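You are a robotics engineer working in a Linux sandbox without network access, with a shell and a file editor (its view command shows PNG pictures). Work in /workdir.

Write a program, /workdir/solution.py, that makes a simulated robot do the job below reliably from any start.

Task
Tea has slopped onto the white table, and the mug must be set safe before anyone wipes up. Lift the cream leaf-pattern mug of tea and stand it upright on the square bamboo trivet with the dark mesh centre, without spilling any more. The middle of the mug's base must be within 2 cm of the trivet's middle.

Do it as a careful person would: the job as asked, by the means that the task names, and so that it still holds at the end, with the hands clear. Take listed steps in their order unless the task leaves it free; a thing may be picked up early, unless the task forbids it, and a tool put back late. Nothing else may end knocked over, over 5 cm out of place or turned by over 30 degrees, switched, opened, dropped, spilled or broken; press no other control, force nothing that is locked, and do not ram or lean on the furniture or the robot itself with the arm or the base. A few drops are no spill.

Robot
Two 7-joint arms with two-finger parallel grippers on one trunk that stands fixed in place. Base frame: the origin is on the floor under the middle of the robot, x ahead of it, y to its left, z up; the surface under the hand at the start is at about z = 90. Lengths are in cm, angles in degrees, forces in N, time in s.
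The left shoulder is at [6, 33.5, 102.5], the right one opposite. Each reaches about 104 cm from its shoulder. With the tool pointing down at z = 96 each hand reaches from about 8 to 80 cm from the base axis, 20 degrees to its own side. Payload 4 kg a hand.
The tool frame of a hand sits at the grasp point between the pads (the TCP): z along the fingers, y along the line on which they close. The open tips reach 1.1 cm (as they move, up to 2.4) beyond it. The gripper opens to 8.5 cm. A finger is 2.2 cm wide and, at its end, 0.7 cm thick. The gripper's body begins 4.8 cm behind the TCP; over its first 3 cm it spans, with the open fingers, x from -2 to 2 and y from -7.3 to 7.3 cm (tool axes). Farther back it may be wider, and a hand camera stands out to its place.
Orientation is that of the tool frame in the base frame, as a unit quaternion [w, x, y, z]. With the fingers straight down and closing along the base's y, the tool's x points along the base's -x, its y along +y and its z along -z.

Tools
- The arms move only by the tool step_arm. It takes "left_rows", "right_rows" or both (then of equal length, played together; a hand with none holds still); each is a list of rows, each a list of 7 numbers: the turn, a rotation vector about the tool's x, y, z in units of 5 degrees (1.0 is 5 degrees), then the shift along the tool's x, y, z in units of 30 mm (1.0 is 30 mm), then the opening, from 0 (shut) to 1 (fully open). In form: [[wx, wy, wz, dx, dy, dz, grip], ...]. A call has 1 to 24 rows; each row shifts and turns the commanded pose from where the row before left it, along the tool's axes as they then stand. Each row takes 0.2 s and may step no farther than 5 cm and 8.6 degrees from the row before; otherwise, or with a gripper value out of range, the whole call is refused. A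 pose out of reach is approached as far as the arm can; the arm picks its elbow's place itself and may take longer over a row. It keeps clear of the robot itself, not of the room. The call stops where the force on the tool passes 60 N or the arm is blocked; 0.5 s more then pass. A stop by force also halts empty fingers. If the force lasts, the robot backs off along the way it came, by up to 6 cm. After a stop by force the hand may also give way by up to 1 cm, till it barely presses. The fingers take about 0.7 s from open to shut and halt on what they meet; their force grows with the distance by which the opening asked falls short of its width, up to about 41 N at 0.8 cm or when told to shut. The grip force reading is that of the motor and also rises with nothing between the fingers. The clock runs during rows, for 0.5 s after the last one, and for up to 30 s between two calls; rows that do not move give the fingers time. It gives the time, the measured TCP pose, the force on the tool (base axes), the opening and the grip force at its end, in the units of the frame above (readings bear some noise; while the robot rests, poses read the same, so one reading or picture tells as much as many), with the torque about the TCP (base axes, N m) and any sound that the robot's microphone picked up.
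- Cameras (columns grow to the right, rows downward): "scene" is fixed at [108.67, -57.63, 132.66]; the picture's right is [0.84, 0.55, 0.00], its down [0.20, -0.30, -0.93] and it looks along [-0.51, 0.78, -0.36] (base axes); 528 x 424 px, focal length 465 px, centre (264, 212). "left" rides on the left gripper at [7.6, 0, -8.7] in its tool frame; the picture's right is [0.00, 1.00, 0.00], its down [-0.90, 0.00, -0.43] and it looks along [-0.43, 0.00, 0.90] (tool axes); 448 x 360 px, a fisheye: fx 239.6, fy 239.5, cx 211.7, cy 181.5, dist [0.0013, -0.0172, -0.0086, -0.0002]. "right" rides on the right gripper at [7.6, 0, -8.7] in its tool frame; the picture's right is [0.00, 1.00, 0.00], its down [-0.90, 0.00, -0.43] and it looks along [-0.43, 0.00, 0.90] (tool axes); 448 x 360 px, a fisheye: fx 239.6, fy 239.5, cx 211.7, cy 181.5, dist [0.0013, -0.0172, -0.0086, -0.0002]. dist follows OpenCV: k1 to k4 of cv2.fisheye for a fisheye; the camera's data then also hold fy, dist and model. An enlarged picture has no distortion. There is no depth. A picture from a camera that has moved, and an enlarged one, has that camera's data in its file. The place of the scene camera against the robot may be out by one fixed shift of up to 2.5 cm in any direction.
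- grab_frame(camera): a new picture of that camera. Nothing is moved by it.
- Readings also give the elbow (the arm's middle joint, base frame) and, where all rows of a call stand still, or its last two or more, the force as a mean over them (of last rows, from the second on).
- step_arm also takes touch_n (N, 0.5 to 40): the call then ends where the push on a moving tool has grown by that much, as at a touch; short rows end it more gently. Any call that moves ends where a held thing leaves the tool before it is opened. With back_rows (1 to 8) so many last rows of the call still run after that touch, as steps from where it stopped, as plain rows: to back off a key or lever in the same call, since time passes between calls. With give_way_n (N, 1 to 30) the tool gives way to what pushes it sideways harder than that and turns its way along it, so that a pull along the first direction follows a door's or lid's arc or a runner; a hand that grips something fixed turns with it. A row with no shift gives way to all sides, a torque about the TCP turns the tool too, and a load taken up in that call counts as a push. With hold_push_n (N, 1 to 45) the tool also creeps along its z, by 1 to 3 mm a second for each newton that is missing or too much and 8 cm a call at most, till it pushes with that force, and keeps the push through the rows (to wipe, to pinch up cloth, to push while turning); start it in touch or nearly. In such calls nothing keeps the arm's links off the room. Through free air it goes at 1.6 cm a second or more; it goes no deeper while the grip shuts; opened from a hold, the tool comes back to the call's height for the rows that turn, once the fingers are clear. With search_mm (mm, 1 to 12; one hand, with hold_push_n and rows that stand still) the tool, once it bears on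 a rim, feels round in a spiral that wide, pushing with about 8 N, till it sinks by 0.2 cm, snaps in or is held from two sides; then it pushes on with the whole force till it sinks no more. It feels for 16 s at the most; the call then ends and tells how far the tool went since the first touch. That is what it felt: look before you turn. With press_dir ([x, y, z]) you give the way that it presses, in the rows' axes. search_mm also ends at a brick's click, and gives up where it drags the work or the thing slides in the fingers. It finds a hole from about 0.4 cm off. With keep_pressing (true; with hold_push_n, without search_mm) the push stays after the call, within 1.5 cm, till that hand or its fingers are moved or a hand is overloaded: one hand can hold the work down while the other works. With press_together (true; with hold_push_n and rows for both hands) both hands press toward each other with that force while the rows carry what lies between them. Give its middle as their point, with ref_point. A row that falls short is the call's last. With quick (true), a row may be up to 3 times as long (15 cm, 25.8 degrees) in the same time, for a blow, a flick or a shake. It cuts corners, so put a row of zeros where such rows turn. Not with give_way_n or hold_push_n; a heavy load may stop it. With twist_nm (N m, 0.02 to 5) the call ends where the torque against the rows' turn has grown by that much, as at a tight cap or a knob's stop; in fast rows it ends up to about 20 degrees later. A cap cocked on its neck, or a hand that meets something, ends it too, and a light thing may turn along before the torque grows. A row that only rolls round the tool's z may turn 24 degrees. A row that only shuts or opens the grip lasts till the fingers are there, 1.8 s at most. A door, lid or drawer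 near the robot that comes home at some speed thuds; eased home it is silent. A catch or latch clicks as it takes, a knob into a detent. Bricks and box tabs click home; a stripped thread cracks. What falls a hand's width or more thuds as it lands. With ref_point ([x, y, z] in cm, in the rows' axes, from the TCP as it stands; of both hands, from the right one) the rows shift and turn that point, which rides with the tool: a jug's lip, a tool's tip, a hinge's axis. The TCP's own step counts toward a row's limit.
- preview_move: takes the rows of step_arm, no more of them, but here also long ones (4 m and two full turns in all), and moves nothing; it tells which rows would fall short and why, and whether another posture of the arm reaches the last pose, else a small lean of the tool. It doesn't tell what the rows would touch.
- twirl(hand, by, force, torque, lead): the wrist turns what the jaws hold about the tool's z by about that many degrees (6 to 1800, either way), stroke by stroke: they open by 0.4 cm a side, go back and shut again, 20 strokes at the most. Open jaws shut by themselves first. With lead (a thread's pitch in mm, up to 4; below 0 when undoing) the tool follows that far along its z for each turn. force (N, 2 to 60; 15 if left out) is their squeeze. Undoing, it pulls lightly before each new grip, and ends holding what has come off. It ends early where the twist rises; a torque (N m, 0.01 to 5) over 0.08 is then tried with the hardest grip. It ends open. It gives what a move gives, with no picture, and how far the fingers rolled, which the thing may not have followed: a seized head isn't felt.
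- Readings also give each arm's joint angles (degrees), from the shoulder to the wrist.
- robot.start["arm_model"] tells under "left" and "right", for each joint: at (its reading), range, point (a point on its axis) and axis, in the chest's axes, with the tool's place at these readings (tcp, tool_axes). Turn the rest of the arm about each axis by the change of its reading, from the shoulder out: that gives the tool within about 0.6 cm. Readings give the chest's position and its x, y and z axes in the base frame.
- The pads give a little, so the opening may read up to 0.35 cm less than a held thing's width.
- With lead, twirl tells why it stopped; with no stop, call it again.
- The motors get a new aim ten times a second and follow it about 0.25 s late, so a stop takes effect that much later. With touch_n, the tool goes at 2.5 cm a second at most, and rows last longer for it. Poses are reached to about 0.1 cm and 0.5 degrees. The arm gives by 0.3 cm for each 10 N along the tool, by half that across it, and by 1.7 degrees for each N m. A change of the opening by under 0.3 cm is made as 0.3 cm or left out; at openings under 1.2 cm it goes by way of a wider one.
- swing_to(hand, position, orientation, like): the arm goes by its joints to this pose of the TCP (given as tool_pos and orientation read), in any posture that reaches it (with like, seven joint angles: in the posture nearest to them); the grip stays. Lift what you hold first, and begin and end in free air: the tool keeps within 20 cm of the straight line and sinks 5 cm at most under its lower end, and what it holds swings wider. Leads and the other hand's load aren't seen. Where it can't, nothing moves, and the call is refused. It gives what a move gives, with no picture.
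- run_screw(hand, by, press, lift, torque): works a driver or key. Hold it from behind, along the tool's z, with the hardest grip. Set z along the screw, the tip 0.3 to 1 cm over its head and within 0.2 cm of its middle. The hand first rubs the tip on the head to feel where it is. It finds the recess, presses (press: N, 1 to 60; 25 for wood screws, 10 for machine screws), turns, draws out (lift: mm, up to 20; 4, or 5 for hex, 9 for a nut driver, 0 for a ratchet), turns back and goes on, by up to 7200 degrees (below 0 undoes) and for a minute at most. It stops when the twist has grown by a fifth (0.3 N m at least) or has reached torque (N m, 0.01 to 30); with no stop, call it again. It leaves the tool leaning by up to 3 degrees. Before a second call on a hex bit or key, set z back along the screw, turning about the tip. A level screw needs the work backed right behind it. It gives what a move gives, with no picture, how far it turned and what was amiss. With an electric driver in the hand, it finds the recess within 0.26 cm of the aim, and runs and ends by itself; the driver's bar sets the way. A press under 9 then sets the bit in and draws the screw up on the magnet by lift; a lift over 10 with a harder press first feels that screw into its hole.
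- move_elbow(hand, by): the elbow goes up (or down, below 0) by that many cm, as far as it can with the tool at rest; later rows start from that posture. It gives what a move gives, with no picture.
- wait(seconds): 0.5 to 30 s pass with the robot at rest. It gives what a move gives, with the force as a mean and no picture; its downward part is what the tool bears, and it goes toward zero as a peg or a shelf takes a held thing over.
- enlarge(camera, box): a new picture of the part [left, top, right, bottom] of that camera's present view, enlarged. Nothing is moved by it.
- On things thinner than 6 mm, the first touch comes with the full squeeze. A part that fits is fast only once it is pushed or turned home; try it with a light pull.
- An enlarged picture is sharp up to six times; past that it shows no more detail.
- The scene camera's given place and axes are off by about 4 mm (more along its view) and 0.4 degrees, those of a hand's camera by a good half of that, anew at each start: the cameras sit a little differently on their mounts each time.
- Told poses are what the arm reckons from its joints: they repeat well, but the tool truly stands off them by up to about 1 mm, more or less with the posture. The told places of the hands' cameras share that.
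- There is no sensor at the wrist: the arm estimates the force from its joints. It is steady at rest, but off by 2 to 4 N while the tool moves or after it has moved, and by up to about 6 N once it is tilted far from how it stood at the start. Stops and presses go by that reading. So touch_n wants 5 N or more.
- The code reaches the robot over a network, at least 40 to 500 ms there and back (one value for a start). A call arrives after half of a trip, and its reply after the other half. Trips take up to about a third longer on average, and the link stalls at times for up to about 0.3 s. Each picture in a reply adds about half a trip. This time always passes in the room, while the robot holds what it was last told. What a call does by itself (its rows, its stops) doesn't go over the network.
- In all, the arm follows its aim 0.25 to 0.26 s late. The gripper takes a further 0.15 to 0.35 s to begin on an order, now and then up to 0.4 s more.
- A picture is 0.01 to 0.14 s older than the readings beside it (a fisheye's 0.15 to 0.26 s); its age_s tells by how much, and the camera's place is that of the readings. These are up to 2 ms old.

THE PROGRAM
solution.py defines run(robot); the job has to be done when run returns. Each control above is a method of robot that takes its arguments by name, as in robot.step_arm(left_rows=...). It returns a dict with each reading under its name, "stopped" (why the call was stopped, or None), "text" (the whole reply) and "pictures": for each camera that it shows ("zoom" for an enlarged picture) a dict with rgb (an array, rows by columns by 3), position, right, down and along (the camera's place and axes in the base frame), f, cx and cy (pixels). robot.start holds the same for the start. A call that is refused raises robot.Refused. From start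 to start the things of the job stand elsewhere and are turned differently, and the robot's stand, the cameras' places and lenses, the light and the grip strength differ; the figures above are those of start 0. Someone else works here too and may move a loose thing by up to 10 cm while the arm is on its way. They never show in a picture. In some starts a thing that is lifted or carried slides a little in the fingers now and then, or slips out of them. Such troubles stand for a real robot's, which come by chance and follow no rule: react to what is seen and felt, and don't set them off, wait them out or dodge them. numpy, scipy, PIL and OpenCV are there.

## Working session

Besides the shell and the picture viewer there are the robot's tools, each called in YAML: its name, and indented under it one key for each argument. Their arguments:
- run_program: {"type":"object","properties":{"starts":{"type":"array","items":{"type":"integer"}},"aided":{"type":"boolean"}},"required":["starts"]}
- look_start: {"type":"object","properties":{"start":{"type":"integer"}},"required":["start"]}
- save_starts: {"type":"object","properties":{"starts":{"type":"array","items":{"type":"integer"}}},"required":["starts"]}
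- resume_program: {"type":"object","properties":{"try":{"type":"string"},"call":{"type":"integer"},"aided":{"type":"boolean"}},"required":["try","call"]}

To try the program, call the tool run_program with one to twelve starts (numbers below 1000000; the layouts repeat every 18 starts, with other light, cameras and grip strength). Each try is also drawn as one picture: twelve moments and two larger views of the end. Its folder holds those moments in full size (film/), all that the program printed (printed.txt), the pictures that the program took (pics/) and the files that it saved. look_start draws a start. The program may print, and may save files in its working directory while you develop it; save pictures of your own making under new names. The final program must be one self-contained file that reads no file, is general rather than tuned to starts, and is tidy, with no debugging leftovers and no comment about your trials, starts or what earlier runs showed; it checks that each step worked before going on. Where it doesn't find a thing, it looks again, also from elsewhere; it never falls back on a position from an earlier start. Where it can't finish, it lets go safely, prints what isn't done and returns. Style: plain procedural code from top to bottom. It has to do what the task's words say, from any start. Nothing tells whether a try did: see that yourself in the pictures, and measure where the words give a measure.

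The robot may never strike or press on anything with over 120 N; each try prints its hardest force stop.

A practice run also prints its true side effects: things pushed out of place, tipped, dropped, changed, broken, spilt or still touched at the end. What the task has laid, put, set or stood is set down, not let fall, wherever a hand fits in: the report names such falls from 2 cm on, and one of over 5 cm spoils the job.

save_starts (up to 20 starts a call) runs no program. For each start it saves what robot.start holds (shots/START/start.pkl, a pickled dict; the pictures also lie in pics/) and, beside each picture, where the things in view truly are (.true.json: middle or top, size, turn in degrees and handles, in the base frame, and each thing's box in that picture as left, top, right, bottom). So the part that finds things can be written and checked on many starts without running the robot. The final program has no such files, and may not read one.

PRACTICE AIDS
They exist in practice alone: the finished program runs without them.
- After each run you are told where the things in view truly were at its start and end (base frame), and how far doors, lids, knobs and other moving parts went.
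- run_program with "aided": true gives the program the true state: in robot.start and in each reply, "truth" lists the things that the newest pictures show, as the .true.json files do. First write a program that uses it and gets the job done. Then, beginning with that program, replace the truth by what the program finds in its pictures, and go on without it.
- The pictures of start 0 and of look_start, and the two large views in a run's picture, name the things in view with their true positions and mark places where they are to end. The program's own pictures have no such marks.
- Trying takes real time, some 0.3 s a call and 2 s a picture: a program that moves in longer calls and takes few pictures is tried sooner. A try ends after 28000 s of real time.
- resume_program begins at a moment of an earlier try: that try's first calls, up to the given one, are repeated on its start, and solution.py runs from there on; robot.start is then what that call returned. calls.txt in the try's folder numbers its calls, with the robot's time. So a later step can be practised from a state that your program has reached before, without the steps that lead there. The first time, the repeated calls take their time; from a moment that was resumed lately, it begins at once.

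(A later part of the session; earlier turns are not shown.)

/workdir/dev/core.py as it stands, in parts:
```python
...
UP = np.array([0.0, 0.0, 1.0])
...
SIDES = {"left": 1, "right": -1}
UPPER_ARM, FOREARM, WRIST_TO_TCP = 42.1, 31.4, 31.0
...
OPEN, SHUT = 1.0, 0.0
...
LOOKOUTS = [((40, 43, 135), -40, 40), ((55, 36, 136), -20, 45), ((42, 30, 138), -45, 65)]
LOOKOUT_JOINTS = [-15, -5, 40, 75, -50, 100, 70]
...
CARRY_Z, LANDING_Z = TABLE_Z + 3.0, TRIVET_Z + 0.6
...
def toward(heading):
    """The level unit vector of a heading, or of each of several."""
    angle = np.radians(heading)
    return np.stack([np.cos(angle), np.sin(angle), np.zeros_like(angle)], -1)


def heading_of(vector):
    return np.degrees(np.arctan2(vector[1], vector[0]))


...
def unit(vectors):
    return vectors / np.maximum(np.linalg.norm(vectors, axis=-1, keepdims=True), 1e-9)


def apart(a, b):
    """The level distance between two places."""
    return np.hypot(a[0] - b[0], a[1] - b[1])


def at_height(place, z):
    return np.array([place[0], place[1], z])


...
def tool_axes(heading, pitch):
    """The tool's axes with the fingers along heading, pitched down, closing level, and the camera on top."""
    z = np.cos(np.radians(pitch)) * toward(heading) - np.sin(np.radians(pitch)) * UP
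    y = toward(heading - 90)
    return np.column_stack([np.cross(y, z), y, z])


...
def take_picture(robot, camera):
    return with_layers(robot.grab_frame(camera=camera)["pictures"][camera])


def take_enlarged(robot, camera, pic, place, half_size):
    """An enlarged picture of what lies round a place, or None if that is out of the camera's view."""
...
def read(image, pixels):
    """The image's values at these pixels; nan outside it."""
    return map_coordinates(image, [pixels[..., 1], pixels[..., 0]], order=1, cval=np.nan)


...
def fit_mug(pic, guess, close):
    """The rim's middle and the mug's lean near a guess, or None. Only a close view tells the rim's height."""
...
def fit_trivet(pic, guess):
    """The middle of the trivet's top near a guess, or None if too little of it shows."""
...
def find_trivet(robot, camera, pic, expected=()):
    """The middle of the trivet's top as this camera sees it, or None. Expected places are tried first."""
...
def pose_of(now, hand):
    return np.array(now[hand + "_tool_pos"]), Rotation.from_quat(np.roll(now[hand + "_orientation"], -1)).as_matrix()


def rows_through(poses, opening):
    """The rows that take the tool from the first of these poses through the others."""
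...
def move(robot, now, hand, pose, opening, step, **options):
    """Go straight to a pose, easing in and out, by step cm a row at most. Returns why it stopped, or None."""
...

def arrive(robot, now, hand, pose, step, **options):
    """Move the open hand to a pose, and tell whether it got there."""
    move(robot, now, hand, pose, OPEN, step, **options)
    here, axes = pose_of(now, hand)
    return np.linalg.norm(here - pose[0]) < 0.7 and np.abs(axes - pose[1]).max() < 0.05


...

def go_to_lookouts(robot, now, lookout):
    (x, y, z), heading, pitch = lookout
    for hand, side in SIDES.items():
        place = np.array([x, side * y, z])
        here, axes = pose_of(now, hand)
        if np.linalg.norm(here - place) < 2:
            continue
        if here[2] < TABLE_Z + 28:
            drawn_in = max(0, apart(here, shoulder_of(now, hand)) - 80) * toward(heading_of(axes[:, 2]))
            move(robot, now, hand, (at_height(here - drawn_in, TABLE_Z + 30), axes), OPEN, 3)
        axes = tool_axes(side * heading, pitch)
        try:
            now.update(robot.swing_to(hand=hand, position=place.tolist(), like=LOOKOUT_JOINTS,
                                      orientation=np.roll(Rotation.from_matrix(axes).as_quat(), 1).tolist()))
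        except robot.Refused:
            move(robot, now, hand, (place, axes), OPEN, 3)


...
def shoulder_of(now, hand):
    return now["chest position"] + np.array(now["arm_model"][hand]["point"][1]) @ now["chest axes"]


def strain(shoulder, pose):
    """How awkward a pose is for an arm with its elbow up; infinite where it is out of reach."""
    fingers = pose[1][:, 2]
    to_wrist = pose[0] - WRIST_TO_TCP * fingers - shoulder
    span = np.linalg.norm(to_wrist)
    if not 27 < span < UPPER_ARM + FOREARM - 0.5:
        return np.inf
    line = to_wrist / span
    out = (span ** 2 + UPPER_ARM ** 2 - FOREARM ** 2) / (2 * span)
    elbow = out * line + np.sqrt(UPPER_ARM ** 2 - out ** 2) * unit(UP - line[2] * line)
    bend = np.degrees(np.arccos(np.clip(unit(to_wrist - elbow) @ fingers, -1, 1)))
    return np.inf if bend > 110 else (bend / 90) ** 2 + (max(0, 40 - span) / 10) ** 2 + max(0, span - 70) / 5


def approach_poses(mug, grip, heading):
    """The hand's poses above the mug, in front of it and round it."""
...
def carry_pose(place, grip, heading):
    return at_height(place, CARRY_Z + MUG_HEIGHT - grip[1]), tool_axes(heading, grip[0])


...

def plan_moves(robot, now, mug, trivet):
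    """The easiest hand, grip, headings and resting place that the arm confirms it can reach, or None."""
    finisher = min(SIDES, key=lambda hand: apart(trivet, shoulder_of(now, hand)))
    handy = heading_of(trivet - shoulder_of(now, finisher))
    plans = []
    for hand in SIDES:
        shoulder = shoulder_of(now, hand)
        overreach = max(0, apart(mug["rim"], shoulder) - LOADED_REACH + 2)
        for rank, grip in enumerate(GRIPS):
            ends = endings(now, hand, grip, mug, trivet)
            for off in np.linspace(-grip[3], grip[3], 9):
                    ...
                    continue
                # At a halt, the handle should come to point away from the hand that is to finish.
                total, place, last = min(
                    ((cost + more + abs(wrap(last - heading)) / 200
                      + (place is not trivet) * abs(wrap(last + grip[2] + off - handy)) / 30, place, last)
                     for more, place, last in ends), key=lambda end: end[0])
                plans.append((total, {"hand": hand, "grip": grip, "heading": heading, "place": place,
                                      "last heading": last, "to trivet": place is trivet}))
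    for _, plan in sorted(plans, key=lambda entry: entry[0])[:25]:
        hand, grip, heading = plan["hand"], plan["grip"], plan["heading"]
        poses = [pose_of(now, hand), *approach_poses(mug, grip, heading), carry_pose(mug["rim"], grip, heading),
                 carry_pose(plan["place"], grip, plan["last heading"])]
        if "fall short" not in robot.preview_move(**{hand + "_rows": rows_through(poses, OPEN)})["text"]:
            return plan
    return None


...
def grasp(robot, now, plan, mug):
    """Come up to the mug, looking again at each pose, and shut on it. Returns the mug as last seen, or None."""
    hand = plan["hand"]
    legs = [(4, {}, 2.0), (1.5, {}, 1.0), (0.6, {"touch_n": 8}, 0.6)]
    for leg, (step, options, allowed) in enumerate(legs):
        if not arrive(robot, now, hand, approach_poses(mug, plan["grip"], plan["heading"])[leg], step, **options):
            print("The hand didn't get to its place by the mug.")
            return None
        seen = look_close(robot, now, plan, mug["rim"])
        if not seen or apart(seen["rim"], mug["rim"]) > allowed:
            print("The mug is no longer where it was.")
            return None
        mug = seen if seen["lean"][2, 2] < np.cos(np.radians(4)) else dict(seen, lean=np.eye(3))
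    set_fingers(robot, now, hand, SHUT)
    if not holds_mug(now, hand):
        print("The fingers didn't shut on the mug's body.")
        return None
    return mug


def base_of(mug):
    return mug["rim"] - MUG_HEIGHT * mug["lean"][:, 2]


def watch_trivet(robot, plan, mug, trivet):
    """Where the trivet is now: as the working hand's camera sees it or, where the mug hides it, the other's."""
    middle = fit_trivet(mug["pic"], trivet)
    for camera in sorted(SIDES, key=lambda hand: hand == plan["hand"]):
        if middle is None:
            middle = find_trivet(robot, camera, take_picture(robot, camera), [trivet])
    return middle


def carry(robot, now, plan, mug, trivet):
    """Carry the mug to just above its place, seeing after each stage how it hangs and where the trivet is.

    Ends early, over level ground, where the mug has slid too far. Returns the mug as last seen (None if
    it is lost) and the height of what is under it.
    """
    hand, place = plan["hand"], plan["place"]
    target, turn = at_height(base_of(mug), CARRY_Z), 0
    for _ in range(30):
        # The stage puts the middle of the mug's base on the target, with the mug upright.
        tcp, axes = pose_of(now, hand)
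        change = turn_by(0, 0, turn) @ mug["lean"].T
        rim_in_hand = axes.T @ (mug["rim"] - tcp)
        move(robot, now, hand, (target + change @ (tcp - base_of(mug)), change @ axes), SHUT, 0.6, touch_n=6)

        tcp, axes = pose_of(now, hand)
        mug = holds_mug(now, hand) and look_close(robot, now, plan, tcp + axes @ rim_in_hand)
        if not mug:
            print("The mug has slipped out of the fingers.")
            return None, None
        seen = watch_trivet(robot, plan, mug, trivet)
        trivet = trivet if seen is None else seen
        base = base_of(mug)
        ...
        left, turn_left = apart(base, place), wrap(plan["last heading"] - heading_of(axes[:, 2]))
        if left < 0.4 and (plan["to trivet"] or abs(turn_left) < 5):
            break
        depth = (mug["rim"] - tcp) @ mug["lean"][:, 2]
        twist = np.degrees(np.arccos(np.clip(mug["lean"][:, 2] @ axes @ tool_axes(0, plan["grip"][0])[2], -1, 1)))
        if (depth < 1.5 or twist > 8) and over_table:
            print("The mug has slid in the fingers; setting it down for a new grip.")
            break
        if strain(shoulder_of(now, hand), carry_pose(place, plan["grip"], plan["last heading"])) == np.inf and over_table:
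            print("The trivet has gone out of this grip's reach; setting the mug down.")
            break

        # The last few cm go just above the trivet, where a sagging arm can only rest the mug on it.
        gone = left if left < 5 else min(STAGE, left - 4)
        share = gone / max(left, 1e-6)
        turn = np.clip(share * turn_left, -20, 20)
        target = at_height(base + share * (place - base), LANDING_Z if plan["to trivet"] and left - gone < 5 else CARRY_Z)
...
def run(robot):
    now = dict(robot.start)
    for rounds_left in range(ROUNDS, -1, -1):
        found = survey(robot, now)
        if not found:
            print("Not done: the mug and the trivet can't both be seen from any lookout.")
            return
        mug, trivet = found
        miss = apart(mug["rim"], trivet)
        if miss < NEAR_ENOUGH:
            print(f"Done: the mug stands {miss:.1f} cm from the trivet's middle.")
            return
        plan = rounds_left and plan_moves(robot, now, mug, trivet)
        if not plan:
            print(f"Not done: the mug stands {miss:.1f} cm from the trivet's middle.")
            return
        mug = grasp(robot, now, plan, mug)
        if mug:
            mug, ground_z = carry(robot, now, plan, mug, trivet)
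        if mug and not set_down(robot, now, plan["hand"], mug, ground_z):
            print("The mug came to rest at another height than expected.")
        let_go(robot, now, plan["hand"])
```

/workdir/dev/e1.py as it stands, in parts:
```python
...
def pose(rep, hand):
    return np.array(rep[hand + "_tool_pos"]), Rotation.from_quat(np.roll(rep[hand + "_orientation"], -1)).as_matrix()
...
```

```bash
cd /workdir && cat > dev/elb.py <<'E'
import pickle,sys,numpy as np
np.set_printoptions(precision=1,suppress=True,linewidth=220,floatmode='fixed')
L=pickle.load(open(f'/workdir/runs/{sys.argv[1]}/log.pkl','rb')); hand=sys.argv[2]; n=int(sys.argv[3]) if len(sys.argv)>3 else 30
k=0
for name,kw,r in L:
    if 't' in r and hand+'_elbow' in r:
        print(name,r['t'],np.array(r[hand+'_tool_pos']),'E',np.array(r[hand+'_elbow']),'q',np.array(r[hand+'_joint angles']).round(),'F',np.array(r[hand+'_ft_force']),(r.get('stopped') or '')[:50]); k+=1
        if k>n: break
E
python3 dev/elb.py 007_start0 left 22; python3 dev/elb.py 007_start8 left 14; python3 - <<'E'
import pickle
s=pickle.load(open('/workdir/shots/0/start.pkl','rb'))
print(s['arm_model'])
E
```

```text
start 0.0 [ 41.9  19.0 112.5] E [ 14.4  34.3 143.7] q [ -5.0  12.0 -33.0  80.0   7.0  89.0 152.0] F [0.0 0.0 0.0] 
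step_arm 1.8 [ 41.8  18.9 120.0] E [ 15.2  34.1 143.5] q [ -3.0  13.0 -33.0  65.0   7.0 104.0 152.0] F [-0.4  1.3 -2.1] 
swing_to 6.2 [ 40.0  43.0 135.0] E [  5.6  33.5 144.6] q [-31.0  -0.0  27.0  71.0 -53.0 108.0  80.0] F [-1.2 -0.7  1.1] 
step_arm 7.8 [ 40.0  43.0 135.0] E [  5.6  33.5 144.6] q [-31.0  -0.0  27.0  71.0 -53.0 108.0  80.0] F [-1.3 -1.1  1.2] 
swing_to 11.8 [ 40.0  43.0 135.0] E [  5.5  33.4 144.6] q [-31.0  -1.0  27.0  71.0 -52.0 108.0  80.0] F [-2.5  0.4  3.1] 
step_arm 20.7 [ 53.8  -8.9 109.4] E [  4.0  -8.7 107.5] q [-88.0 -82.0 -50.0  85.0 -82.0  75.0  -2.0] F [-2.3  0.7  2.8] 
step_arm 21.9 [ 54.2 -10.4 108.6] E [  4.5  -8.9 106.6] q [-89.0 -84.0 -51.0  82.0 -81.0  75.0  -7.0] F [-2.5  1.4  2.5] 
step_arm 25.3 [ 56.4 -10.2  99.3] E [ 2.4 -7.4 91.3] q [ -86.0 -105.0  -52.0   94.0  -91.0   59.0  -12.0] F [-1.4  0.9  4.1] 
step_arm 30.9 [64.3 -9.7 96.5] E [ 8.6 -7.3 90.8] q [ -95.0 -105.0  -56.0   88.0  -97.0   53.0  -12.0] F [-3.1  0.0  2.6] 
step_arm 31.6 [64.3 -9.7 96.5] E [ 8.6 -7.3 90.8] q [ -95.0 -105.0  -56.0   88.0  -97.0   53.0  -12.0] F [-3.1  0.0  2.7] 
step_arm 34.1 [64.3 -9.8 96.5] E [ 8.6 -7.3 90.7] q [ -95.0 -106.0  -55.0   87.0  -97.0   53.0  -12.0] F [-3.4  1.0  4.9] 
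step_arm 35.8 [64.4 -9.7 96.7] E [ 8.7 -7.4 91.1] q [ -95.0 -105.0  -56.0   87.0  -96.0   53.0  -12.0] F [-1.9  1.2 -1.7] stopped in row 6 (left hand): the force on the too
step_arm 40.7 [68.4 -6.3 99.7] E [12.4 -7.8 94.3] q [-100.0 -100.0  -57.0   88.0 -102.0   52.0   -2.0] F [-3.8  0.0 -2.6] 
step_arm 43.4 [ 69.4  -6.2 100.1] E [13.3 -7.7 94.9] q [-101.0 -100.0  -57.0   88.0 -106.0   52.0    2.0] F [-1.8  0.1 -2.3] stopped in row 10 (left hand): the arm was blocked
step_arm 46.4 [ 70.7  -6.0 100.3] E [14.4 -7.6 95.5] q [-103.0  -99.0  -58.0   88.0 -110.0   51.0    6.0] F [-2.2  0.7 -2.0] stopped in row 12 (left hand): the arm was blocked
step_arm 49.4 [ 71.8  -5.8 100.4] E [15.5 -7.5 96.0] q [-104.0  -98.0  -59.0   87.0 -113.0   51.0   10.0] F [-2.4  0.1 -2.3] stopped in row 11 (left hand): the arm was blocked
step_arm 52.4 [ 73.0  -5.7 100.4] E [16.6 -7.3 96.6] q [-106.0  -97.0  -60.0   87.0 -116.0   51.0   13.0] F [-1.1  2.0 -2.0] stopped in row 12 (left hand): the arm was blocked
step_arm 55.4 [ 74.6  -4.7 100.8] E [18.1 -6.9 97.1] q [-108.0  -97.0  -61.0   86.0 -119.0   51.0   16.0] F [-2.1  0.6 -2.7] stopped in row 11 (left hand): the arm was blocked
step_arm 59.9 [ 78.3  -1.3 100.0] E [21.8 -5.7 97.2] q [-113.0  -96.0  -62.0   84.0 -122.0   50.0   20.0] F [-2.7  0.0 -2.2] 
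step_arm 64.3 [82.2  3.2 99.6] E [25.9 -3.7 97.2] q [-120.0  -96.0  -63.0   81.0 -126.0   49.0   24.0] F [-2.6  1.2 -1.7] 
step_arm 68.7 [86.5  8.6 99.1] E [30.3 -1.0 97.5] q [-127.0  -96.0  -64.0   78.0 -130.0   49.0   27.0] F [-1.5 -0.8 -2.5] 
step_arm 73.2 [90.7 12.9 99.5] E [34.5  2.3 98.4] q [-134.0  -95.0  -64.0   72.0 -132.0   48.0   28.0] F [-3.0 -0.1 -3.9] 
step_arm 77.3 [93.3 16.1 98.0] E [37.0  4.8 98.2] q [-139.0  -95.0  -65.0   67.0 -134.0   47.0   29.0] F [-1.9  0.1 -1.7] 
start 0.0 [ 35.1  13.6 116.0] E [  9.5  31.8 144.4] q [ 28.0   5.0  -7.0  80.0   1.0  95.0 146.0] F [0.0 0.0 0.0] 
step_arm 1.6 [ 35.1  13.6 120.0] E [ 10.0  31.5 144.3] q [ 28.0   6.0  -7.0  72.0   1.0 102.0 146.0] F [-1.1 -0.1 -1.3] 
swing_to 5.7 [ 40.0  43.0 135.0] E [  5.5  33.5 144.6] q [-21.0  -1.0  37.0  71.0 -52.0 108.0  80.0] F [-0.6 -1.4  1.7] 
swing_to 10.1 [ 40.0  43.0 135.0] E [  5.5  33.5 144.6] q [-21.0  -1.0  37.0  71.0 -52.0 108.0  80.0] F [-0.9 -1.1  1.0] 
step_arm 19.4 [ 34.3 -14.6 110.4] E [ 3.1 -8.7 98.0] q [-87.0 -96.0 -10.0  86.0 -93.0 115.0 -12.0] F [0.7 2.2 1.4] 
step_arm 21.0 [ 33.9 -19.0 108.6] E [ 2.8 -8.7 97.7] q [-86.0 -96.0 -11.0  75.0 -95.0 114.0 -24.0] F [-1.1  2.1  0.0] 
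step_arm 24.3 [ 35.9 -18.8  99.0] E [ 3.0 -4.1 82.9] q [ -86.0 -118.0   -8.0   87.0  -94.0  103.0  -33.0] F [-0.2  3.1  2.0] 
step_arm 29.9 [ 43.6 -18.5  96.4] E [ 5.8 -3.5 81.5] q [ -91.0 -120.0  -15.0   87.0  -98.0   93.0  -32.0] F [-0.3  2.7  0.5] 
step_arm 30.7 [ 43.6 -18.5  96.4] E [ 5.8 -3.5 81.5] q [ -91.0 -120.0  -15.0   87.0  -98.0   93.0  -32.0] F [-0.3  2.7  0.4] 
step_arm 32.6 [ 43.4 -18.7  96.4] E [ 6.0 -3.4 81.4] q [ -91.0 -120.0  -14.0   87.0  -99.0   94.0  -32.0] F [0.9 3.2 1.6] 
step_arm 34.2 [ 43.4 -18.5  96.4] E [ 5.9 -3.5 81.6] q [ -91.0 -120.0  -14.0   87.0  -99.0   94.0  -32.0] F [0.1 2.9 0.2] stopped in row 5 (left hand): the force on the too
step_arm 36.4 [ 43.6 -18.6  96.5] E [ 5.9 -3.6 81.6] q [ -91.0 -120.0  -15.0   87.0  -99.0   93.0  -31.0] F [ 0.5  2.7 -0.5] stopped in row 7 (left hand): the force on the too
step_arm 39.0 [ 43.9 -18.2  96.8] E [ 5.8 -3.6 81.8] q [ -90.0 -119.0  -16.0   89.0  -99.0   93.0  -29.0] F [ 0.6  2.2 -2.4] stopped in row 9 (left hand): the force on the too
step_arm 42.3 [ 45.2 -17.0  98.8] E [ 6.2 -4.1 82.6] q [ -91.0 -118.0  -17.0   92.0 -100.0   91.0  -25.0] F [-0.4  2.1 -3.8] stopped in row 13 (left hand): the arm was blocked
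step_arm 45.4 [ 46.4 -15.9  99.8] E [ 6.7 -4.2 82.9] q [ -92.0 -118.0  -18.0   95.0 -102.0   89.0  -21.0] F [-0.5  3.4 -4.0] stopped in row 11 (left hand): the force on the to
{'left': {'at': [-4.65, 12.14, -33.17, 80.47, 6.59, 89.32, 152.01], 'range': [[-175.0, 175.0], [-126.0, 126.0], [-175.0, 175.0], [2.0, 145.0], [-175.0, 175.0], [-117.0, 117.0], [-175.0, 175.0]], 'point': [[6.0, 33.0, -12.84], [5.96, 33.54, 0.0], [10.31, 34.53, 20.57], [14.43, 34.33, 41.21], [32.53, 23.98, 41.04], [41.87, 18.99, 40.91], [41.87, 18.97, 24.17]], 'axis': [[0.0, 0.0, -1.0], [-0.081, 0.9967, 0.0], [0.2096, 0.017, 0.9776], [0.4654, 0.8776, -0.1151], [0.8828, -0.4696, -0.0117], [0.4697, 0.8829, -0.0003], [0.0, -0.0004, -1.0]], 'slides': [False, False, False, False, False, False, False], 'tcp': [41.87, 18.96, 9.96], 'tool_axes': [[-1.0, 0.0004, 0.0], [0.0004, 1.0, -0.0004], [0.0, -0.0004, -1.0]]}, 'right': {'at': [22.05, 6.09, -13.85, 80.22, 1.45, 93.85, 144.31], 'range': [[-175.0, 175.0], [-126.0, 126.0], [-175.0, 175.0], [2.0, 145.0], [-175.0, 175.0], [-117.0, 117.0], [-175.0, 175.0]], 'point': [[6.0, -33.0, -12.84], [6.2, -33.5, 0.0], [8.51, -33.25, 20.92], [10.21, -31.9, 41.85], [26.72, -19.24, 43.28], [35.29, -13.05, 43.99], [35.28, -13.03, 27.24]], 'axis': [[0.0, 0.0, 1.0], [-0.3755, 0.9268, 0.0], [-0.0984, -0.0399, -0.9944], [-0.5851, 0.8106, 0.0254], [-0.81, -0.5826, -0.0674], [-0.5839, 0.8118, 0.0002], [-0.0001, -0.0003, 1.0]], 'slides': [False, False, False, False, False, False, False], 'tcp': [35.28, -13.03, 13.04], 'tool_axes': [[-1.0, -0.0006, -0.0001], [-0.0006, 1.0, 0.0003], [0.0001, 0.0003, -1.0]]}}
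```

```bash
cd /workdir && cat > dev/plans.py <<'E'
import pickle,sys,json,glob,numpy as np
sys.path.insert(0,'/workdir/dev')
import core
from core import *
np.set_printoptions(precision=1,suppress=True,linewidth=220,floatmode='fixed')
def truth(s):
    m=g=None
    for f in glob.glob(f'/workdir/shots/{s}/pics/*.true.json'):
        T=json.load(open(f)); T=T if isinstance(T,list) else T.get('things',T)
        for t in T:
            if 'leaf' in t['name']: m=t
            if 'trivet' in t['name'] and 'top' in t: g=t
    c=np.array(m['centre'])-2.1*toward(m['yaw'])
    return dict(rim=at_height(c,99.4),lean=np.eye(3),handle=m['yaw']),np.array(g['top'])
def geo(sh,pose):
    f=pose[1][:,2]; tw=pose[0]-WRIST_TO_TCP*f-sh; span=np.linalg.norm(tw); line=tw/span
    out=(span**2+UPPER_ARM**2-FOREARM**2)/(2*span)
    e=out*line+np.sqrt(max(0,UPPER_ARM**2-out**2))*unit(UP-line[2]*line)
    return f"span {span:.0f} bend {np.degrees(np.arccos(unit(tw-e)@f)):.0f}"
class R:
    def preview_move(self,**k): return {'text':''}
if __name__=='__main__':
  for s in range(18):
    now=pickle.load(open(f'/workdir/shots/{s}/start.pkl','rb'))
    m,g=truth(s)
    print(s,'mug',m['rim'][:2],m['handle'],'trivet',g[:2])
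    p=plan_moves(R(),now,m,g) if hasattr(core,'plan_moves') and not hasattr(core,'plans_for') else plans_for(now,m,g)[0]
    sh=shoulder_of(now,p['hand'])
    print('    ',p['hand'],p['grip'],f"{p['heading']:.0f}->{p['last heading']:.0f}",p['to trivet'],p['place'][:2],'|',geo(sh,approach_poses(m,p['grip'],p['heading'])[1]),'|',geo(sh,approach_poses(m,p['grip'],p['heading'])[2]),'|',geo(sh,carry_pose(p['place'],p['grip'],p['last heading'])),f"reach {apart(sh,p['place']):.1f}")
E
python3 dev/plans.py
```

```text
0 mug [64.4 -9.8] 57.0 trivet [97.1 19.4]
     left (20, 3.0, 0, 54) 3->1 True [97.1 19.4] | span 51 bend 61 | span 54 bend 55 | span 64 bend 15 reach 92.2
1 mug [ 43.6 -22.7] 57.0 trivet [79.3  7.8]
     left (20, 3.0, 0, 54) 3->1 True [79.3  7.8] | span 59 bend 80 | span 58 bend 74 | span 52 bend 37 reach 77.3
2 mug [ 79.2 -35.1] 57.0 trivet [95.7 -7.4]
     right (20, 3.0, 0, 54) 16->16 True [95.7 -7.4] | span 40 bend 48 | span 46 bend 43 | span 64 bend 8 reach 92.8
3 mug [ 57.8 -33.9] 57.0 trivet [88.1 -5.0]
     right (20, 3.0, 0, 54) 44->29 True [88.1 -5.0] | span 37 bend 73 | span 37 bend 67 | span 58 bend 22 reach 86.2
4 mug [ 56.4 -12.1] 57.0 trivet [98.4 -5.6]
     right (20, 3.0, 0, 54) 70->27 True [98.4 -5.6] | span 41 bend 73 | span 42 bend 67 | span 69 bend 14 reach 96.7
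5 mug [ 54.7 -17.4] 57.0 trivet [ 83.2 -20.1]
     right (20, 3.0, 0, 54) 70->29 True [ 83.2 -20.1] | span 42 bend 78 | span 41 bend 71 | span 52 bend 36 reach 77.8
6 mug [ 61.6 -15.5] 57.0 trivet [82.9 13.7]
     right (20, 3.0, 0, 54) 57->41 True [82.9 13.7] | span 38 bend 67 | span 40 bend 62 | span 61 bend 18 reach 89.5
7 mug [ 77.5 -26.4] 57.0 trivet [88.6 14.0]
     right (20, 3.0, 0, 54) 30->30 True [88.6 14.0] | span 41 bend 51 | span 47 bend 46 | span 66 bend 3 reach 95.0
8 mug [ 43.8 -18.4] 57.0 trivet [76.1  7.8]
     left (20, 3.0, 0, 54) 3->-0 True [76.1  7.8] | span 54 bend 78 | span 54 bend 72 | span 49 bend 39 reach 74.4
9 mug [ 55.1 -25.4] 57.0 trivet [92.7 -8.8]
     right (20, 3.0, 0, 54) 57->26 True [92.7 -8.8] | span 38 bend 75 | span 37 bend 70 | span 61 bend 18 reach 89.5
10 mug [ 47.9 -16.0] 57.0 trivet [71.7  5.2]
     right (20, 3.0, 0, 54) 70->50 True [71.7  5.2] | span 35 bend 77 | span 34 bend 71 | span 50 bend 38 reach 75.5
11 mug [ 86.5 -23.4] 102.0 trivet [73.5 17.4]
     right (20, 3.0, 0, 54) 48->47 True [73.5 17.4] | span 59 bend 59 | span 62 bend 53 | span 57 bend 23 reach 84.7
12 mug [ 55.8 -21.7] 57.0 trivet [84.3 10.6]
     right (20, 3.0, 0, 54) 57->39 True [84.3 10.6] | span 36 bend 72 | span 37 bend 67 | span 62 bend 17 reach 90.1
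13 mug [ 72.7 -20.3] 102.0 trivet [76.6 23.8]
     right (20, 3.0, 0, 54) 48->49 True [76.6 23.8] | span 45 bend 61 | span 48 bend 55 | span 63 bend 16 reach 91.1
14 mug [66.9  3.1] 57.0 trivet [93.9 -2.1]
     right (20, 3.0, 0, 54) 57->30 True [93.9 -2.1] | span 41 bend 53 | span 46 bend 48 | span 65 bend 15 reach 93.1
15 mug [ 68.4 -15.6] 57.0 trivet [93.8  5.8]
     left (20, 3.0, 0, 54) 3->-8 True [93.8  5.8] | span 57 bend 60 | span 60 bend 54 | span 64 bend 16 reach 91.8
16 mug [ 79.0 -23.6] 57.0 trivet [ 60.2 -16.5]
     right (20, 3.0, 0, 54) 44->57 True [ 60.2 -16.5] | span 49 bend 58 | span 52 bend 52 | span 39 bend 62 reach 56.2
17 mug [71.4  6.0] 57.0 trivet [86.8 24.5]
     left (20, 3.0, 0, 54) 3->4 True [86.8 24.5] | span 42 bend 52 | span 47 bend 47 | span 54 bend 27 reach 81.7
```

```bash
cd /workdir && cp dev/core.py dev/core_v1.py && python3 - <<'E'
p='dev/core.py'; s=open(p).read()
def rep(a,b):
    global s
    assert s.count(a)==1,(s.count(a),a)
    s=s.replace(a,b)

rep('''def go_to_lookouts(robot, now, lookout):''','''def swing(robot, now, hand, pose, like):
    """Swing the arm by its joints to a pose, in the posture nearest to like, and tell whether it got there."""
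    try:
        now.update(robot.swing_to(hand=hand, position=pose[0].tolist(), like=like,
                                  orientation=np.roll(Rotation.from_matrix(pose[1]).as_quat(), 1).tolist()))
    except robot.Refused:
        return False
    return is_at(now, hand, pose)


def go_to_lookouts(robot, now, lookout):''')
rep('''def arrive(robot, now, hand, pose, step, **options):
    """Move the open hand to a pose, and tell whether it got there."""
    move(robot, now, hand, pose, OPEN, step, **options)
    here, axes = pose_of(now, hand)
    return np.linalg.norm(here - pose[0]) < 0.7 and np.abs(axes - pose[1]).max() < 0.05
''','''def is_at(now, hand, pose):
    here, axes = pose_of(now, hand)
    return np.linalg.norm(here - pose[0]) < 0.7 and np.abs(axes - pose[1]).max() < 0.05
''')
rep('''        place = np.array([x, side * y, z])
        here, axes = pose_of(now, hand)
        if np.linalg.norm(here - place) < 2:
            continue
''','''        pose = np.array([x, side * y, z]), tool_axes(side * heading, pitch)
        if is_at(now, hand, pose):
            continue
        here, axes = pose_of(now, hand)
''')
rep('''        axes = tool_axes(side * heading, pitch)
        try:
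            now.update(robot.swing_to(hand=hand, position=place.tolist(), like=LOOKOUT_JOINTS,
                                      orientation=np.roll(Rotation.from_matrix(axes).as_quat(), 1).tolist()))
        except robot.Refused:
            move(robot, now, hand, (place, axes), OPEN, 3)
''','''        if not swing(robot, now, hand, pose, LOOKOUT_JOINTS):
            move(robot, now, hand, pose, OPEN, 3)
''')
rep('''    return np.inf if bend > 110 else (bend / 90) ** 2 + (max(0, 40 - span) / 10) ** 2 + max(0, span - 70) / 5
''','''    across = max(0, -np.sign(shoulder[1]) * heading_of(to_wrist) - 60)
    cost = (bend / 90) ** 2 + (across / 12) ** 2 + (max(0, 40 - span) / 10) ** 2 + max(0, span - 70) / 5
    return cost if bend < 100 else np.inf
''')
rep('''def plan_moves(robot, now, mug, trivet):
    """The easiest hand, grip, headings and resting place that the arm confirms it can reach, or None."""
''','''def plans_for(now, mug, trivet):
    """The ways of moving the mug (hand, grip, headings, resting place), the easiest first."""
''')
rep('''    for _, plan in sorted(plans, key=lambda entry: entry[0])[:25]:
        hand, grip, heading = plan["hand"], plan["grip"], plan["heading"]
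        poses = [pose_of(now, hand), *approach_poses(mug, grip, heading), carry_pose(mug["rim"], grip, heading),
                 carry_pose(plan["place"], grip, plan["last heading"])]
        if "fall short" not in robot.preview_move(**{hand + "_rows": rows_through(poses, OPEN)})["text"]:
            return plan
    return None
''','''    return [plan for _, plan in sorted(plans, key=lambda entry: entry[0])]


def reach_over(robot, now, mug, trivet):
    """Bring a hand high over the mug, elbow up, for the easiest plan that its arm can follow; return that plan."""
    for plan in plans_for(now, mug, trivet)[:12]:
        hand, grip, heading = plan["hand"], plan["grip"], plan["heading"]
        poses = approach_poses(mug, grip, heading)
        above, axes = poses[0]
        azimuth = heading_of(above - WRIST_TO_TCP * axes[:, 2] - shoulder_of(now, hand))
        if swing(robot, now, hand, (above + 12 * UP, axes), [-SIDES[hand] * azimuth, 30, 0, 90, 0, -10, 0]):
            now.update(robot.move_elbow(hand=hand, by=20))
            poses = [pose_of(now, hand), *poses, carry_pose(mug["rim"], grip, heading),
                     carry_pose(plan["place"], grip, plan["last heading"])]
            if "fall short" not in robot.preview_move(**{hand + "_rows": rows_through(poses, OPEN)})["text"]:
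                return plan
        go_to_lookouts(robot, now, LOOKOUTS[0])
    return None
''')
rep('''        if not arrive(robot, now, hand, approach_poses(mug, plan["grip"], plan["heading"])[leg], step, **options):
''','''        pose = approach_poses(mug, plan["grip"], plan["heading"])[leg]
        move(robot, now, hand, pose, OPEN, step, **options)
        if not is_at(now, hand, pose):
''')
rep('''legs = [(4, {}, 2.0)''','''legs = [(2, {}, 2.0)''')
rep('''    """Where the trivet is now: as the working hand's camera sees it or, where the mug hides it, the other's."""
    middle = fit_trivet(mug["pic"], trivet)
    for camera in sorted(SIDES, key=lambda hand: hand == plan["hand"]):
        if middle is None:
            middle = find_trivet(robot, camera, take_picture(robot, camera), [trivet])
    return middle
''','''    """Where the trivet is now, or None if it is hidden from both hands.

    The idle hand's camera sees the held mug as well, which tells how far off its aim is.
    """
    idle = next(hand for hand in SIDES if hand != plan["hand"])
    pic = take_picture(robot, idle)
    middle = find_trivet(robot, idle, pic, [trivet])
    if middle is None:
        return find_trivet(robot, plan["hand"], mug["pic"], [trivet])
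    if apart(mug["rim"], middle) < 20:
        enlarged = take_enlarged(robot, idle, pic, mug["rim"], 8)
        view = enlarged and fit_mug(enlarged, mug["rim"], close=False)
        if view:
            plan["idle error"] = at_height(view["rim"] - mug["rim"], 0)
    return middle - plan.get("idle error", 0)
''')
rep('''    target, turn = at_height(base_of(mug), CARRY_Z), 0
    for _ in range(30):''','''    target, turn, stops = at_height(base_of(mug), CARRY_Z), 0, 0
    for _ in range(30):''')
rep('''        move(robot, now, hand, (target + change @ (tcp - base_of(mug)), change @ axes), SHUT, 0.6, touch_n=6)
''','''        pose = target + change @ (tcp - base_of(mug)), change @ axes
        stops += bool(move(robot, now, hand, pose, SHUT, 0.6, touch_n=14))
''')
rep('''        if strain(shoulder_of(now, hand), carry_pose(place''','''        if stops > 2:
            print("The arm keeps being stopped; setting the mug down.")
            break
        if strain(shoulder_of(now, hand), carry_pose(place''')
rep('plan = rounds_left and plan_moves(robot, now, mug, trivet)','plan = rounds_left and reach_over(robot, now, mug, trivet)')
open(p,'w').write(s)
for p in ('dev/tail.py','dev/rep.py'):
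    s=open(p).read().replace('plan_moves','reach_over'); open(p,'w').write(s)
E
python3 dev/plans.py | grep -v mug | cut -c1-150; cat dev/core.py dev/tail.py > solution.py
```

```text
     left (20, 3.0, 0, 54) 3->1 True [97.1 19.4] | span 51 bend 61 | span 54 bend 55 | span 64 bend 15 reach 92.2
     right (20, 3.0, 0, 54) 70->49 True [79.3  7.8] | span 36 bend 82 | span 33 bend 74 | span 57 bend 32 reach 83.4
     right (20, 3.0, 0, 54) 16->16 True [95.7 -7.4] | span 40 bend 48 | span 46 bend 43 | span 64 bend 8 reach 92.8
     right (20, 3.0, 0, 54) 44->29 True [88.1 -5.0] | span 37 bend 73 | span 37 bend 67 | span 58 bend 22 reach 86.2
     right (20, 3.0, 0, 54) 70->27 True [98.4 -5.6] | span 41 bend 73 | span 42 bend 67 | span 69 bend 14 reach 96.7
     right (20, 3.0, 0, 54) 70->29 True [ 83.2 -20.1] | span 42 bend 78 | span 41 bend 71 | span 52 bend 36 reach 77.8
     right (20, 3.0, 0, 54) 57->41 True [82.9 13.7] | span 38 bend 67 | span 40 bend 62 | span 61 bend 18 reach 89.5
     right (20, 3.0, 0, 54) 30->30 True [88.6 14.0] | span 41 bend 51 | span 47 bend 46 | span 66 bend 3 reach 95.0
     right (20, 3.0, 0, 54) 84->51 True [76.1  7.8] | span 41 bend 86 | span 37 bend 77 | span 55 bend 34 reach 81.1
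     right (20, 3.0, 0, 54) 57->26 True [92.7 -8.8] | span 38 bend 75 | span 37 bend 70 | span 61 bend 18 reach 89.5
     right (20, 3.0, 0, 54) 70->50 True [71.7  5.2] | span 35 bend 77 | span 34 bend 71 | span 50 bend 38 reach 75.5
     right (20, 3.0, 0, 54) 48->47 True [73.5 17.4] | span 59 bend 59 | span 62 bend 53 | span 57 bend 23 reach 84.7
     right (20, 3.0, 0, 54) 57->39 True [84.3 10.6] | span 36 bend 72 | span 37 bend 67 | span 62 bend 17 reach 90.1
     right (20, 3.0, 0, 54) 48->49 True [76.6 23.8] | span 45 bend 61 | span 48 bend 55 | span 63 bend 16 reach 91.1
     right (20, 3.0, 0, 54) 57->30 True [93.9 -2.1] | span 41 bend 53 | span 46 bend 48 | span 65 bend 15 reach 93.1
     left (20, 3.0, 0, 54) 3->-8 True [93.8  5.8] | span 57 bend 60 | span 60 bend 54 | span 64 bend 16 reach 91.8
     right (20, 3.0, 0, 54) 44->57 True [ 60.2 -16.5] | span 49 bend 58 | span 52 bend 52 | span 39 bend 62 reach 56.2
     left (20, 3.0, 0, 54) 3->4 True [86.8 24.5] | span 42 bend 52 | span 47 bend 47 | span 54 bend 27 reach 81.7
```

run_program:
  starts: [0,8,6]
  aided: true

```text
start 0: the program ran to its end; ended at 151 s after 102 calls; force stops 0; side effects: none; picture: runs/008_start0/film.png
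truly, at the start (base frame, cm): leaf pattern mug middle [65.5, -8.0, 94.7], turned 57.0 degrees; bamboo trivet top [97.1, 19.4, 90.9], turned -83.0 degrees
truly, at the end (base frame, cm): leaf pattern mug middle [97.9, 20.9, 95.6], turned 53.0 degrees; bamboo trivet top [97.1, 19.5, 90.9], turned -83.0 degrees
The mug has slid in the fingers; setting it down for a new grip.
Done: the mug stands 0.3 cm from the trivet's middle.

start 8: the program ran to its end; ended at 127 s after 92 calls; force stops 0; side effects: none; picture: runs/008_start8/film.png
truly, at the start (base frame, cm): leaf pattern mug middle [44.9, -16.6, 94.7], turned 57.0 degrees; bamboo trivet top [76.1, 7.8, 90.9], turned -39.0 degrees
truly, at the end (base frame, cm): leaf pattern mug middle [77.6, 8.8, 95.6], turned 23.0 degrees; bamboo trivet top [76.1, 7.8, 90.9], turned -39.0 degrees
The mug has slid in the fingers; setting it down for a new grip.
Done: the mug stands 0.2 cm from the trivet's middle.

start 6: the program ran to its end; ended at 132 s after 95 calls; force stops 0; side effects: none; picture: runs/008_start6/film.png
truly, at the start (base frame, cm): leaf pattern mug middle [62.7, -13.7, 94.7], turned 57.0 degrees; bamboo trivet top [82.9, 13.7, 90.9], turned -39.0 degrees; paper napkin middle [68.5, -40.6, 91.2], its own corners [[68.9, -28.6, 91.1], [56.7, -38.2, 91.2], [68.2, -52.6, 91.0], [80.3, -43.0, 91.2]], 100% lying open; paper napkin middle [68.8, -40.7, 91.5], its own corners [[68.8, -29.3, 93.2], [57.0, -38.7, 91.4], [68.8, -52.7, 91.4], [80.6, -42.7, 91.5]], 100% lying open; paper napkin middle [68.7, -40.5, 90.8], its own corners [[68.9, -28.5, 90.8], [56.9, -38.3, 90.8], [68.6, -52.5, 90.7], [80.5, -42.7, 90.8]], 100% lying open; paper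 napkin middle [69.1, -40.8, 91.3], its own corners [[69.0, -28.7, 91.3], [57.3, -38.9, 91.3], [69.3, -52.8, 91.2], [81.0, -42.6, 91.3]], 100% lying open; paper napkin middle [68.7, -40.3, 90.3], its own corners [[69.0, -28.3, 90.3], [56.9, -38.1, 90.3], [68.5, -52.4, 90.1], [80.6, -42.6, 90.3]], 100% lying open; paper napkin middle [68.8, -40.8, 90.4], its own corners [[69.1, -28.8, 90.4], [57.0, -38.5, 90.4], [68.4, -52.8, 90.2], [80.6, -43.2, 90.4]], 100% lying open; paper napkin middle [68.9, -40.8, 90.5], its own corners [[69.0, -28.7, 90.5], [57.1, -38.7, 90.5], [68.9, -52.8, 90.4], [80.8, -42.9, 90.5]], 100% lying open; paper napkin middle [68.8, -40.5, 90.1], its own corners [[68.5, -28.5, 90.1], [56.9, -38.7, 90.0], [69.1, -52.5, 89.9], [80.7, -42.3, 90.1]], 100% lying open; bamboo trivet middle [82.7, 13.7, 90.4], turned -35.0 degrees
truly, at the end (base frame, cm): leaf pattern mug middle [84.1, 15.2, 95.6], turned 37.0 degrees; bamboo trivet top [82.9, 13.8, 90.9], turned -39.0 degrees
The mug has slid in the fingers; setting it down for a new grip.
Done: the mug stands 0.2 cm from the trivet's middle.
```

```bash
cd /workdir && python3 dev/rep.py '008_*' | cut -c1-220; python3 dev/elb.py 008_start0 left 22;python3 dev/elb.py 008_start8 right 22
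```

```text
008_start0 t=149.5 elbow>=124 stops=2
  survey mug err [ 0.0 -0.1  0.0] handle err 0 trivet err [-0.3 -0.1] true miss 43.8
  plan left (20, 3.0, 0, 54) hd 3->1 to [96.8 19.3 90.9] True
      trivet [-0.8 -0.2]
  !! slid to depth -0.2 tilt 0 foot 90.0 to trivet 37.9 w 8.03 stop=
      trivet [-0.8 -0.2]
  survey mug err [ 0.0 -0.1  0.0] handle err 2 trivet err [-0.3 -0.1] true miss 37.9
  plan left (20, 3.0, 0, 54) hd 3->1 to [96.8 19.3 90.9] True
      trivet [-0.8 -0.2]
      trivet [-0.8 -0.2]
      trivet [-0.7 -0.3]
  !! slid to depth 2.6 tilt 3 foot 92.2 to trivet 7.8 w 7.95 stop=
  survey mug err [ 0.0 -0.2  0.0] handle err 7 trivet err [-0.4 -0.2] true miss 0.5
008_start6 t=131.0 elbow>=125 stops=2
  survey mug err [ 0.4 -0.2  0.0] handle err 0 trivet err [-0.1 -0.3] true miss 36.1
  plan right (20, 3.0, 0, 54) hd 57->41 to [82.8 13.4 90.9] True
  !! slid to depth -0.3 tilt 0 foot 90.0 to trivet 24.2 w 8.02 stop=
  survey mug err [ 0.4 -0.2  0.0] handle err 4 trivet err [-0.0 -0.3] true miss 24.1
  plan right (20, 3.0, 0, 54) hd 54->41 to [82.9 13.4 90.9] True
  survey mug err [ 0.2 -0.4  0.0] handle err 5 trivet err [-0.1 -0.4] true miss 0.5
008_start8 t=125.6 elbow>=129 stops=2
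  survey mug err [ 0.0 -0.0  0.0] handle err 0 trivet err [-0.1  0.1] true miss 41.6
  plan right (20, 3.0, 0, 54) hd 84->51 to [76.0  7.9 90.9] True
  survey mug err [ 0.0 -0.1  0.0] handle err 1 trivet err [-0.1  0.1] true miss 41.2
  plan right (20, 3.0, 0, 54) hd 87->51 to [76.0  7.9 90.9] True
  survey mug err [0.1 0.1 0.0] handle err 4 trivet err [-0.2  0.2] true miss 0.5
start 0.0 [ 41.9  19.0 112.5] E [ 14.4  34.3 143.7] q [ -5.0  12.0 -33.0  80.0   7.0  89.0 152.0] F [0.0 0.0 0.0] 
step_arm 1.8 [ 41.8  18.9 120.0] E [ 15.2  34.1 143.5] q [ -3.0  13.0 -33.0  65.0   7.0 104.0 152.0] F [-0.4  1.3 -2.1] 
swing_to 6.2 [ 40.0  43.0 135.0] E [  5.6  33.5 144.6] q [-31.0  -0.0  27.0  71.0 -53.0 108.0  80.0] F [-1.2 -0.7  1.1] 
step_arm 7.8 [ 40.0  43.0 135.0] E [  5.6  33.5 144.6] q [-31.0  -0.0  27.0  71.0 -53.0 108.0  80.0] F [-1.3 -1.1  1.2] 
swing_to 11.8 [ 40.0  43.0 135.0] E [  5.5  33.4 144.6] q [-31.0  -1.0  27.0  71.0 -52.0 108.0  80.0] F [-2.5  0.4  3.1] 
swing_to 20.7 [ 54.4 -10.4 120.4] E [  5.2   8.5 136.7] q [ 94.0  35.0  62.0  68.0  12.0  56.0 -55.0] F [-1.8  0.0  2.3] 
move_elbow 22.5 [ 54.4 -10.3 120.5] E [  9.8  13.1 139.3] q [ 81.0  28.0  33.0  67.0  34.0  60.0 -68.0] F [-1.6  0.7  2.0] 
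step_arm 25.5 [ 54.4 -10.4 108.3] E [  8.9   9.5 137.3] q [ 85.0  34.0  37.0  84.0  40.0  45.0 -84.0] F [-1.1  0.9  3.2] 
step_arm 29.1 [ 56.5 -10.2  99.2] E [  4.9  -0.1 128.4] q [  93.0   51.0   49.0   97.0   68.0   29.0 -128.0] F [-2.3  0.9  4.4] 
step_arm 34.7 [64.5 -9.6 96.3] E [ 10.9  -2.5 124.6] q [  83.0   58.0   49.0   90.0   69.0   23.0 -129.0] F [-2.3  1.1  4.1] 
step_arm 35.5 [64.5 -9.6 96.2] E [ 10.9  -2.5 124.5] q [  83.0   58.0   49.0   90.0   69.0   23.0 -129.0] F [-2.4  0.9  4.1] 
step_arm 37.8 [64.5 -9.6 96.3] E [ 10.9  -2.5 124.5] q [  83.0   58.0   49.0   89.0   69.0   24.0 -129.0] F [-2.9  0.1  2.0] 
step_arm 40.5 [64.5 -9.6 99.2] E [ 11.2  -0.8 127.0] q [  82.0   54.0   47.0   89.0   67.0   26.0 -123.0] F [-2.5  0.4 -3.5] 
step_arm 45.8 [68.9 -5.5 99.6] E [ 13.1  -1.3 125.8] q [  80.0   56.0   55.0   91.0   74.0   15.0 -130.0] F [-1.8 -2.7  5.9] 
step_arm 48.0 [68.9 -5.5 99.6] E [ 13.0  -1.4 125.7] q [  80.0   56.0   55.0   91.0   74.0   15.0 -130.0] F [-1.8  0.5  1.3] stopped in row 6 (left hand): the force on the too
step_arm 49.2 [68.9 -5.5 99.7] E [ 13.1  -1.3 125.8] q [  80.0   56.0   55.0   91.0   74.0   15.0 -130.0] F [-1.5  0.0  3.4] 
step_arm 53.0 [ 60.9  -5.9 102.5] E [  6.6   1.0 129.8] q [  90.0   49.0   56.0   99.0   72.0   21.0 -128.0] F [-0.5  1.4  2.9] 
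step_arm 56.0 [ 61.0  -5.8 120.0] E [  8.8  12.4 139.1] q [ 84.0  29.0  43.0  84.0  57.0  40.0 -91.0] F [-2.9  0.8  1.5] 
swing_to 65.3 [ 40.0  43.1 135.0] E [  5.2  33.7 144.6] q [ -6.0  -2.0  51.0  72.0 -52.0 108.0  79.0] F [-1.0 -0.2  0.9] 
swing_to 74.2 [ 58.6  -6.2 120.4] E [  8.9  12.2 138.9] q [ 84.0  29.0  50.0  71.0  22.0  51.0 -58.0] F [-3.3  2.1  2.7] 
move_elbow 76.0 [ 58.6  -6.2 120.4] E [ 13.0  16.3 140.5] q [ 69.0  25.0  22.0  71.0  41.0  57.0 -70.0] F [-1.0  0.3  3.1] 
step_arm 79.0 [ 58.7  -6.2 108.4] E [ 13.1  13.1 138.8] q [ 72.0  30.0  26.0  86.0  49.0  42.0 -87.0] F [-2.0  0.9  2.5] 
step_arm 82.2 [60.6 -6.0 99.3] E [  9.1   1.2 129.9] q [  86.0   49.0   46.0  100.0   82.0   28.0 -138.0] F [-1.8  0.3  4.6] 
start 0.0 [ 32.4 -19.1 119.6] E [  5.4 -33.9 144.5] q [ 26.0  -1.0  -1.0  80.0  -0.0 101.0 152.0] F [0.0 0.0 0.0] 
step_arm 1.6 [ 32.4 -19.1 119.6] E [  5.4 -33.9 144.5] q [ 26.0  -1.0  -1.0  80.0  -0.0 101.0 152.0] F [ 0.1 -0.1 -0.1] 
swing_to 5.7 [ 32.4 -19.1 119.6] E [  5.4 -33.9 144.5] q [ 26.0  -1.0  -1.0  80.0  -0.0 101.0 152.0] F [-0.4 -0.5  0.1] 
swing_to 10.1 [ 40.0 -43.0 135.0] E [  5.3 -33.5 144.6] q [-16.0  -1.0  41.0  72.0 -52.0 108.0  80.0] F [-0.7  0.4  1.8] 
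swing_to 17.2 [ 42.8 -28.4 120.4] E [  8.9 -50.3 140.7] q [-77.0  25.0 -70.0  86.0 -31.0  88.0  95.0] F [ 1.4 -1.9  1.2] 
move_elbow 19.1 [ 42.8 -28.4 120.4] E [ 11.0 -42.7 143.1] q [-59.0  16.0 -37.0  87.0 -43.0  97.0 107.0] F [ 1.3 -0.8  1.0] 
step_arm 22.2 [ 42.7 -28.3 108.3] E [ 13.7 -46.3 141.7] q [-57.0  22.0 -35.0 103.0 -40.0  81.0 120.0] F [ 0.6 -2.1  4.6] 
step_arm 25.3 [ 43.0 -26.3  99.2] E [ 20.4 -56.6 134.3] q [-57.0  42.0 -35.0 112.0 -45.0  69.0 139.0] F [-0.1  0.2  4.4] 
step_arm 30.9 [ 43.8 -18.3  96.4] E [ 24.6 -55.9 132.5] q [-50.0  45.0 -39.0 119.0 -54.0  55.0 144.0] F [-0.5 -2.0  2.6] 
step_arm 31.7 [ 43.8 -18.4  96.4] E [ 24.5 -55.8 132.6] q [-50.0  45.0 -39.0 119.0 -54.0  55.0 144.0] F [-0.5 -1.9  2.6] 
step_arm 33.5 [ 43.8 -18.4  96.4] E [ 24.6 -55.5 132.8] q [-49.0  44.0 -38.0 120.0 -55.0  56.0 145.0] F [-0.4 -0.4  3.4] 
step_arm 36.1 [ 43.8 -18.4  99.3] E [ 22.6 -54.0 135.0] q [-50.0  40.0 -40.0 119.0 -55.0  59.0 141.0] F [ 0.5  0.1 -6.2] 
step_arm 38.4 [ 43.8 -18.3  99.0] E [ 22.9 -54.2 134.7] q [-50.0  41.0 -39.0 119.0 -55.0  58.0 142.0] F [ 0.3 -0.8 -2.5] stopped in row 6 (right hand): the force on the to
step_arm 39.6 [ 43.8 -18.3  99.0] E [ 22.9 -54.1 134.7] q [-50.0  41.0 -39.0 119.0 -55.0  58.0 142.0] F [ 0.3 -1.0  1.3] 
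step_arm 43.4 [ 42.9 -26.3 101.9] E [ 18.7 -55.0 136.0] q [-59.0  38.0 -36.0 112.0 -46.0  72.0 137.0] F [0.4 0.6 1.4] 
step_arm 46.4 [ 42.9 -26.3 120.0] E [ 11.8 -46.1 142.0] q [-63.0  20.0 -41.0  96.0 -52.0  94.0 115.0] F [ 0.2  0.6 -0.5] 
swing_to 51.0 [ 40.0 -43.1 135.0] E [  5.5 -33.5 144.6] q [-24.0  -1.0  34.0  72.0 -53.0 108.0  80.0] F [-0.6 -1.1  1.9] 
swing_to 57.5 [ 43.3 -27.9 120.4] E [ 10.5 -52.0 139.8] q [-74.0  28.0 -71.0  84.0 -28.0  88.0  93.0] F [ 3.2 -0.8 -0.4] 
move_elbow 60.2 [ 43.3 -27.8 120.4] E [ 13.7 -40.2 143.2] q [-40.0  15.0 -14.0  85.0 -47.0 103.0 111.0] F [ 1.0 -1.5  1.4] 
step_arm 63.3 [ 43.2 -27.8 108.4] E [ 16.9 -42.7 142.0] q [-40.0  20.0 -14.0 101.0 -44.0  88.0 126.0] F [0.1 0.0 3.3] 
step_arm 66.4 [ 43.5 -25.7  99.3] E [ 24.8 -50.3 135.9] q [-41.0  38.0 -14.0 111.0 -52.0  81.0 147.0] F [ 0.6 -3.0  2.8] 
step_arm 72.0 [ 43.9 -17.8  96.4] E [ 27.9 -48.5 134.9] q [-34.0  40.0 -18.0 117.0 -61.0  69.0 151.0] F [ 1.0 -1.8  1.5] 
step_arm 73.9 [ 43.9 -17.8  96.5] E [ 27.9 -48.5 134.9] q [-34.0  40.0 -18.0 117.0 -60.0  69.0 151.0] F [ 0.6 -0.6  0.9] 
```

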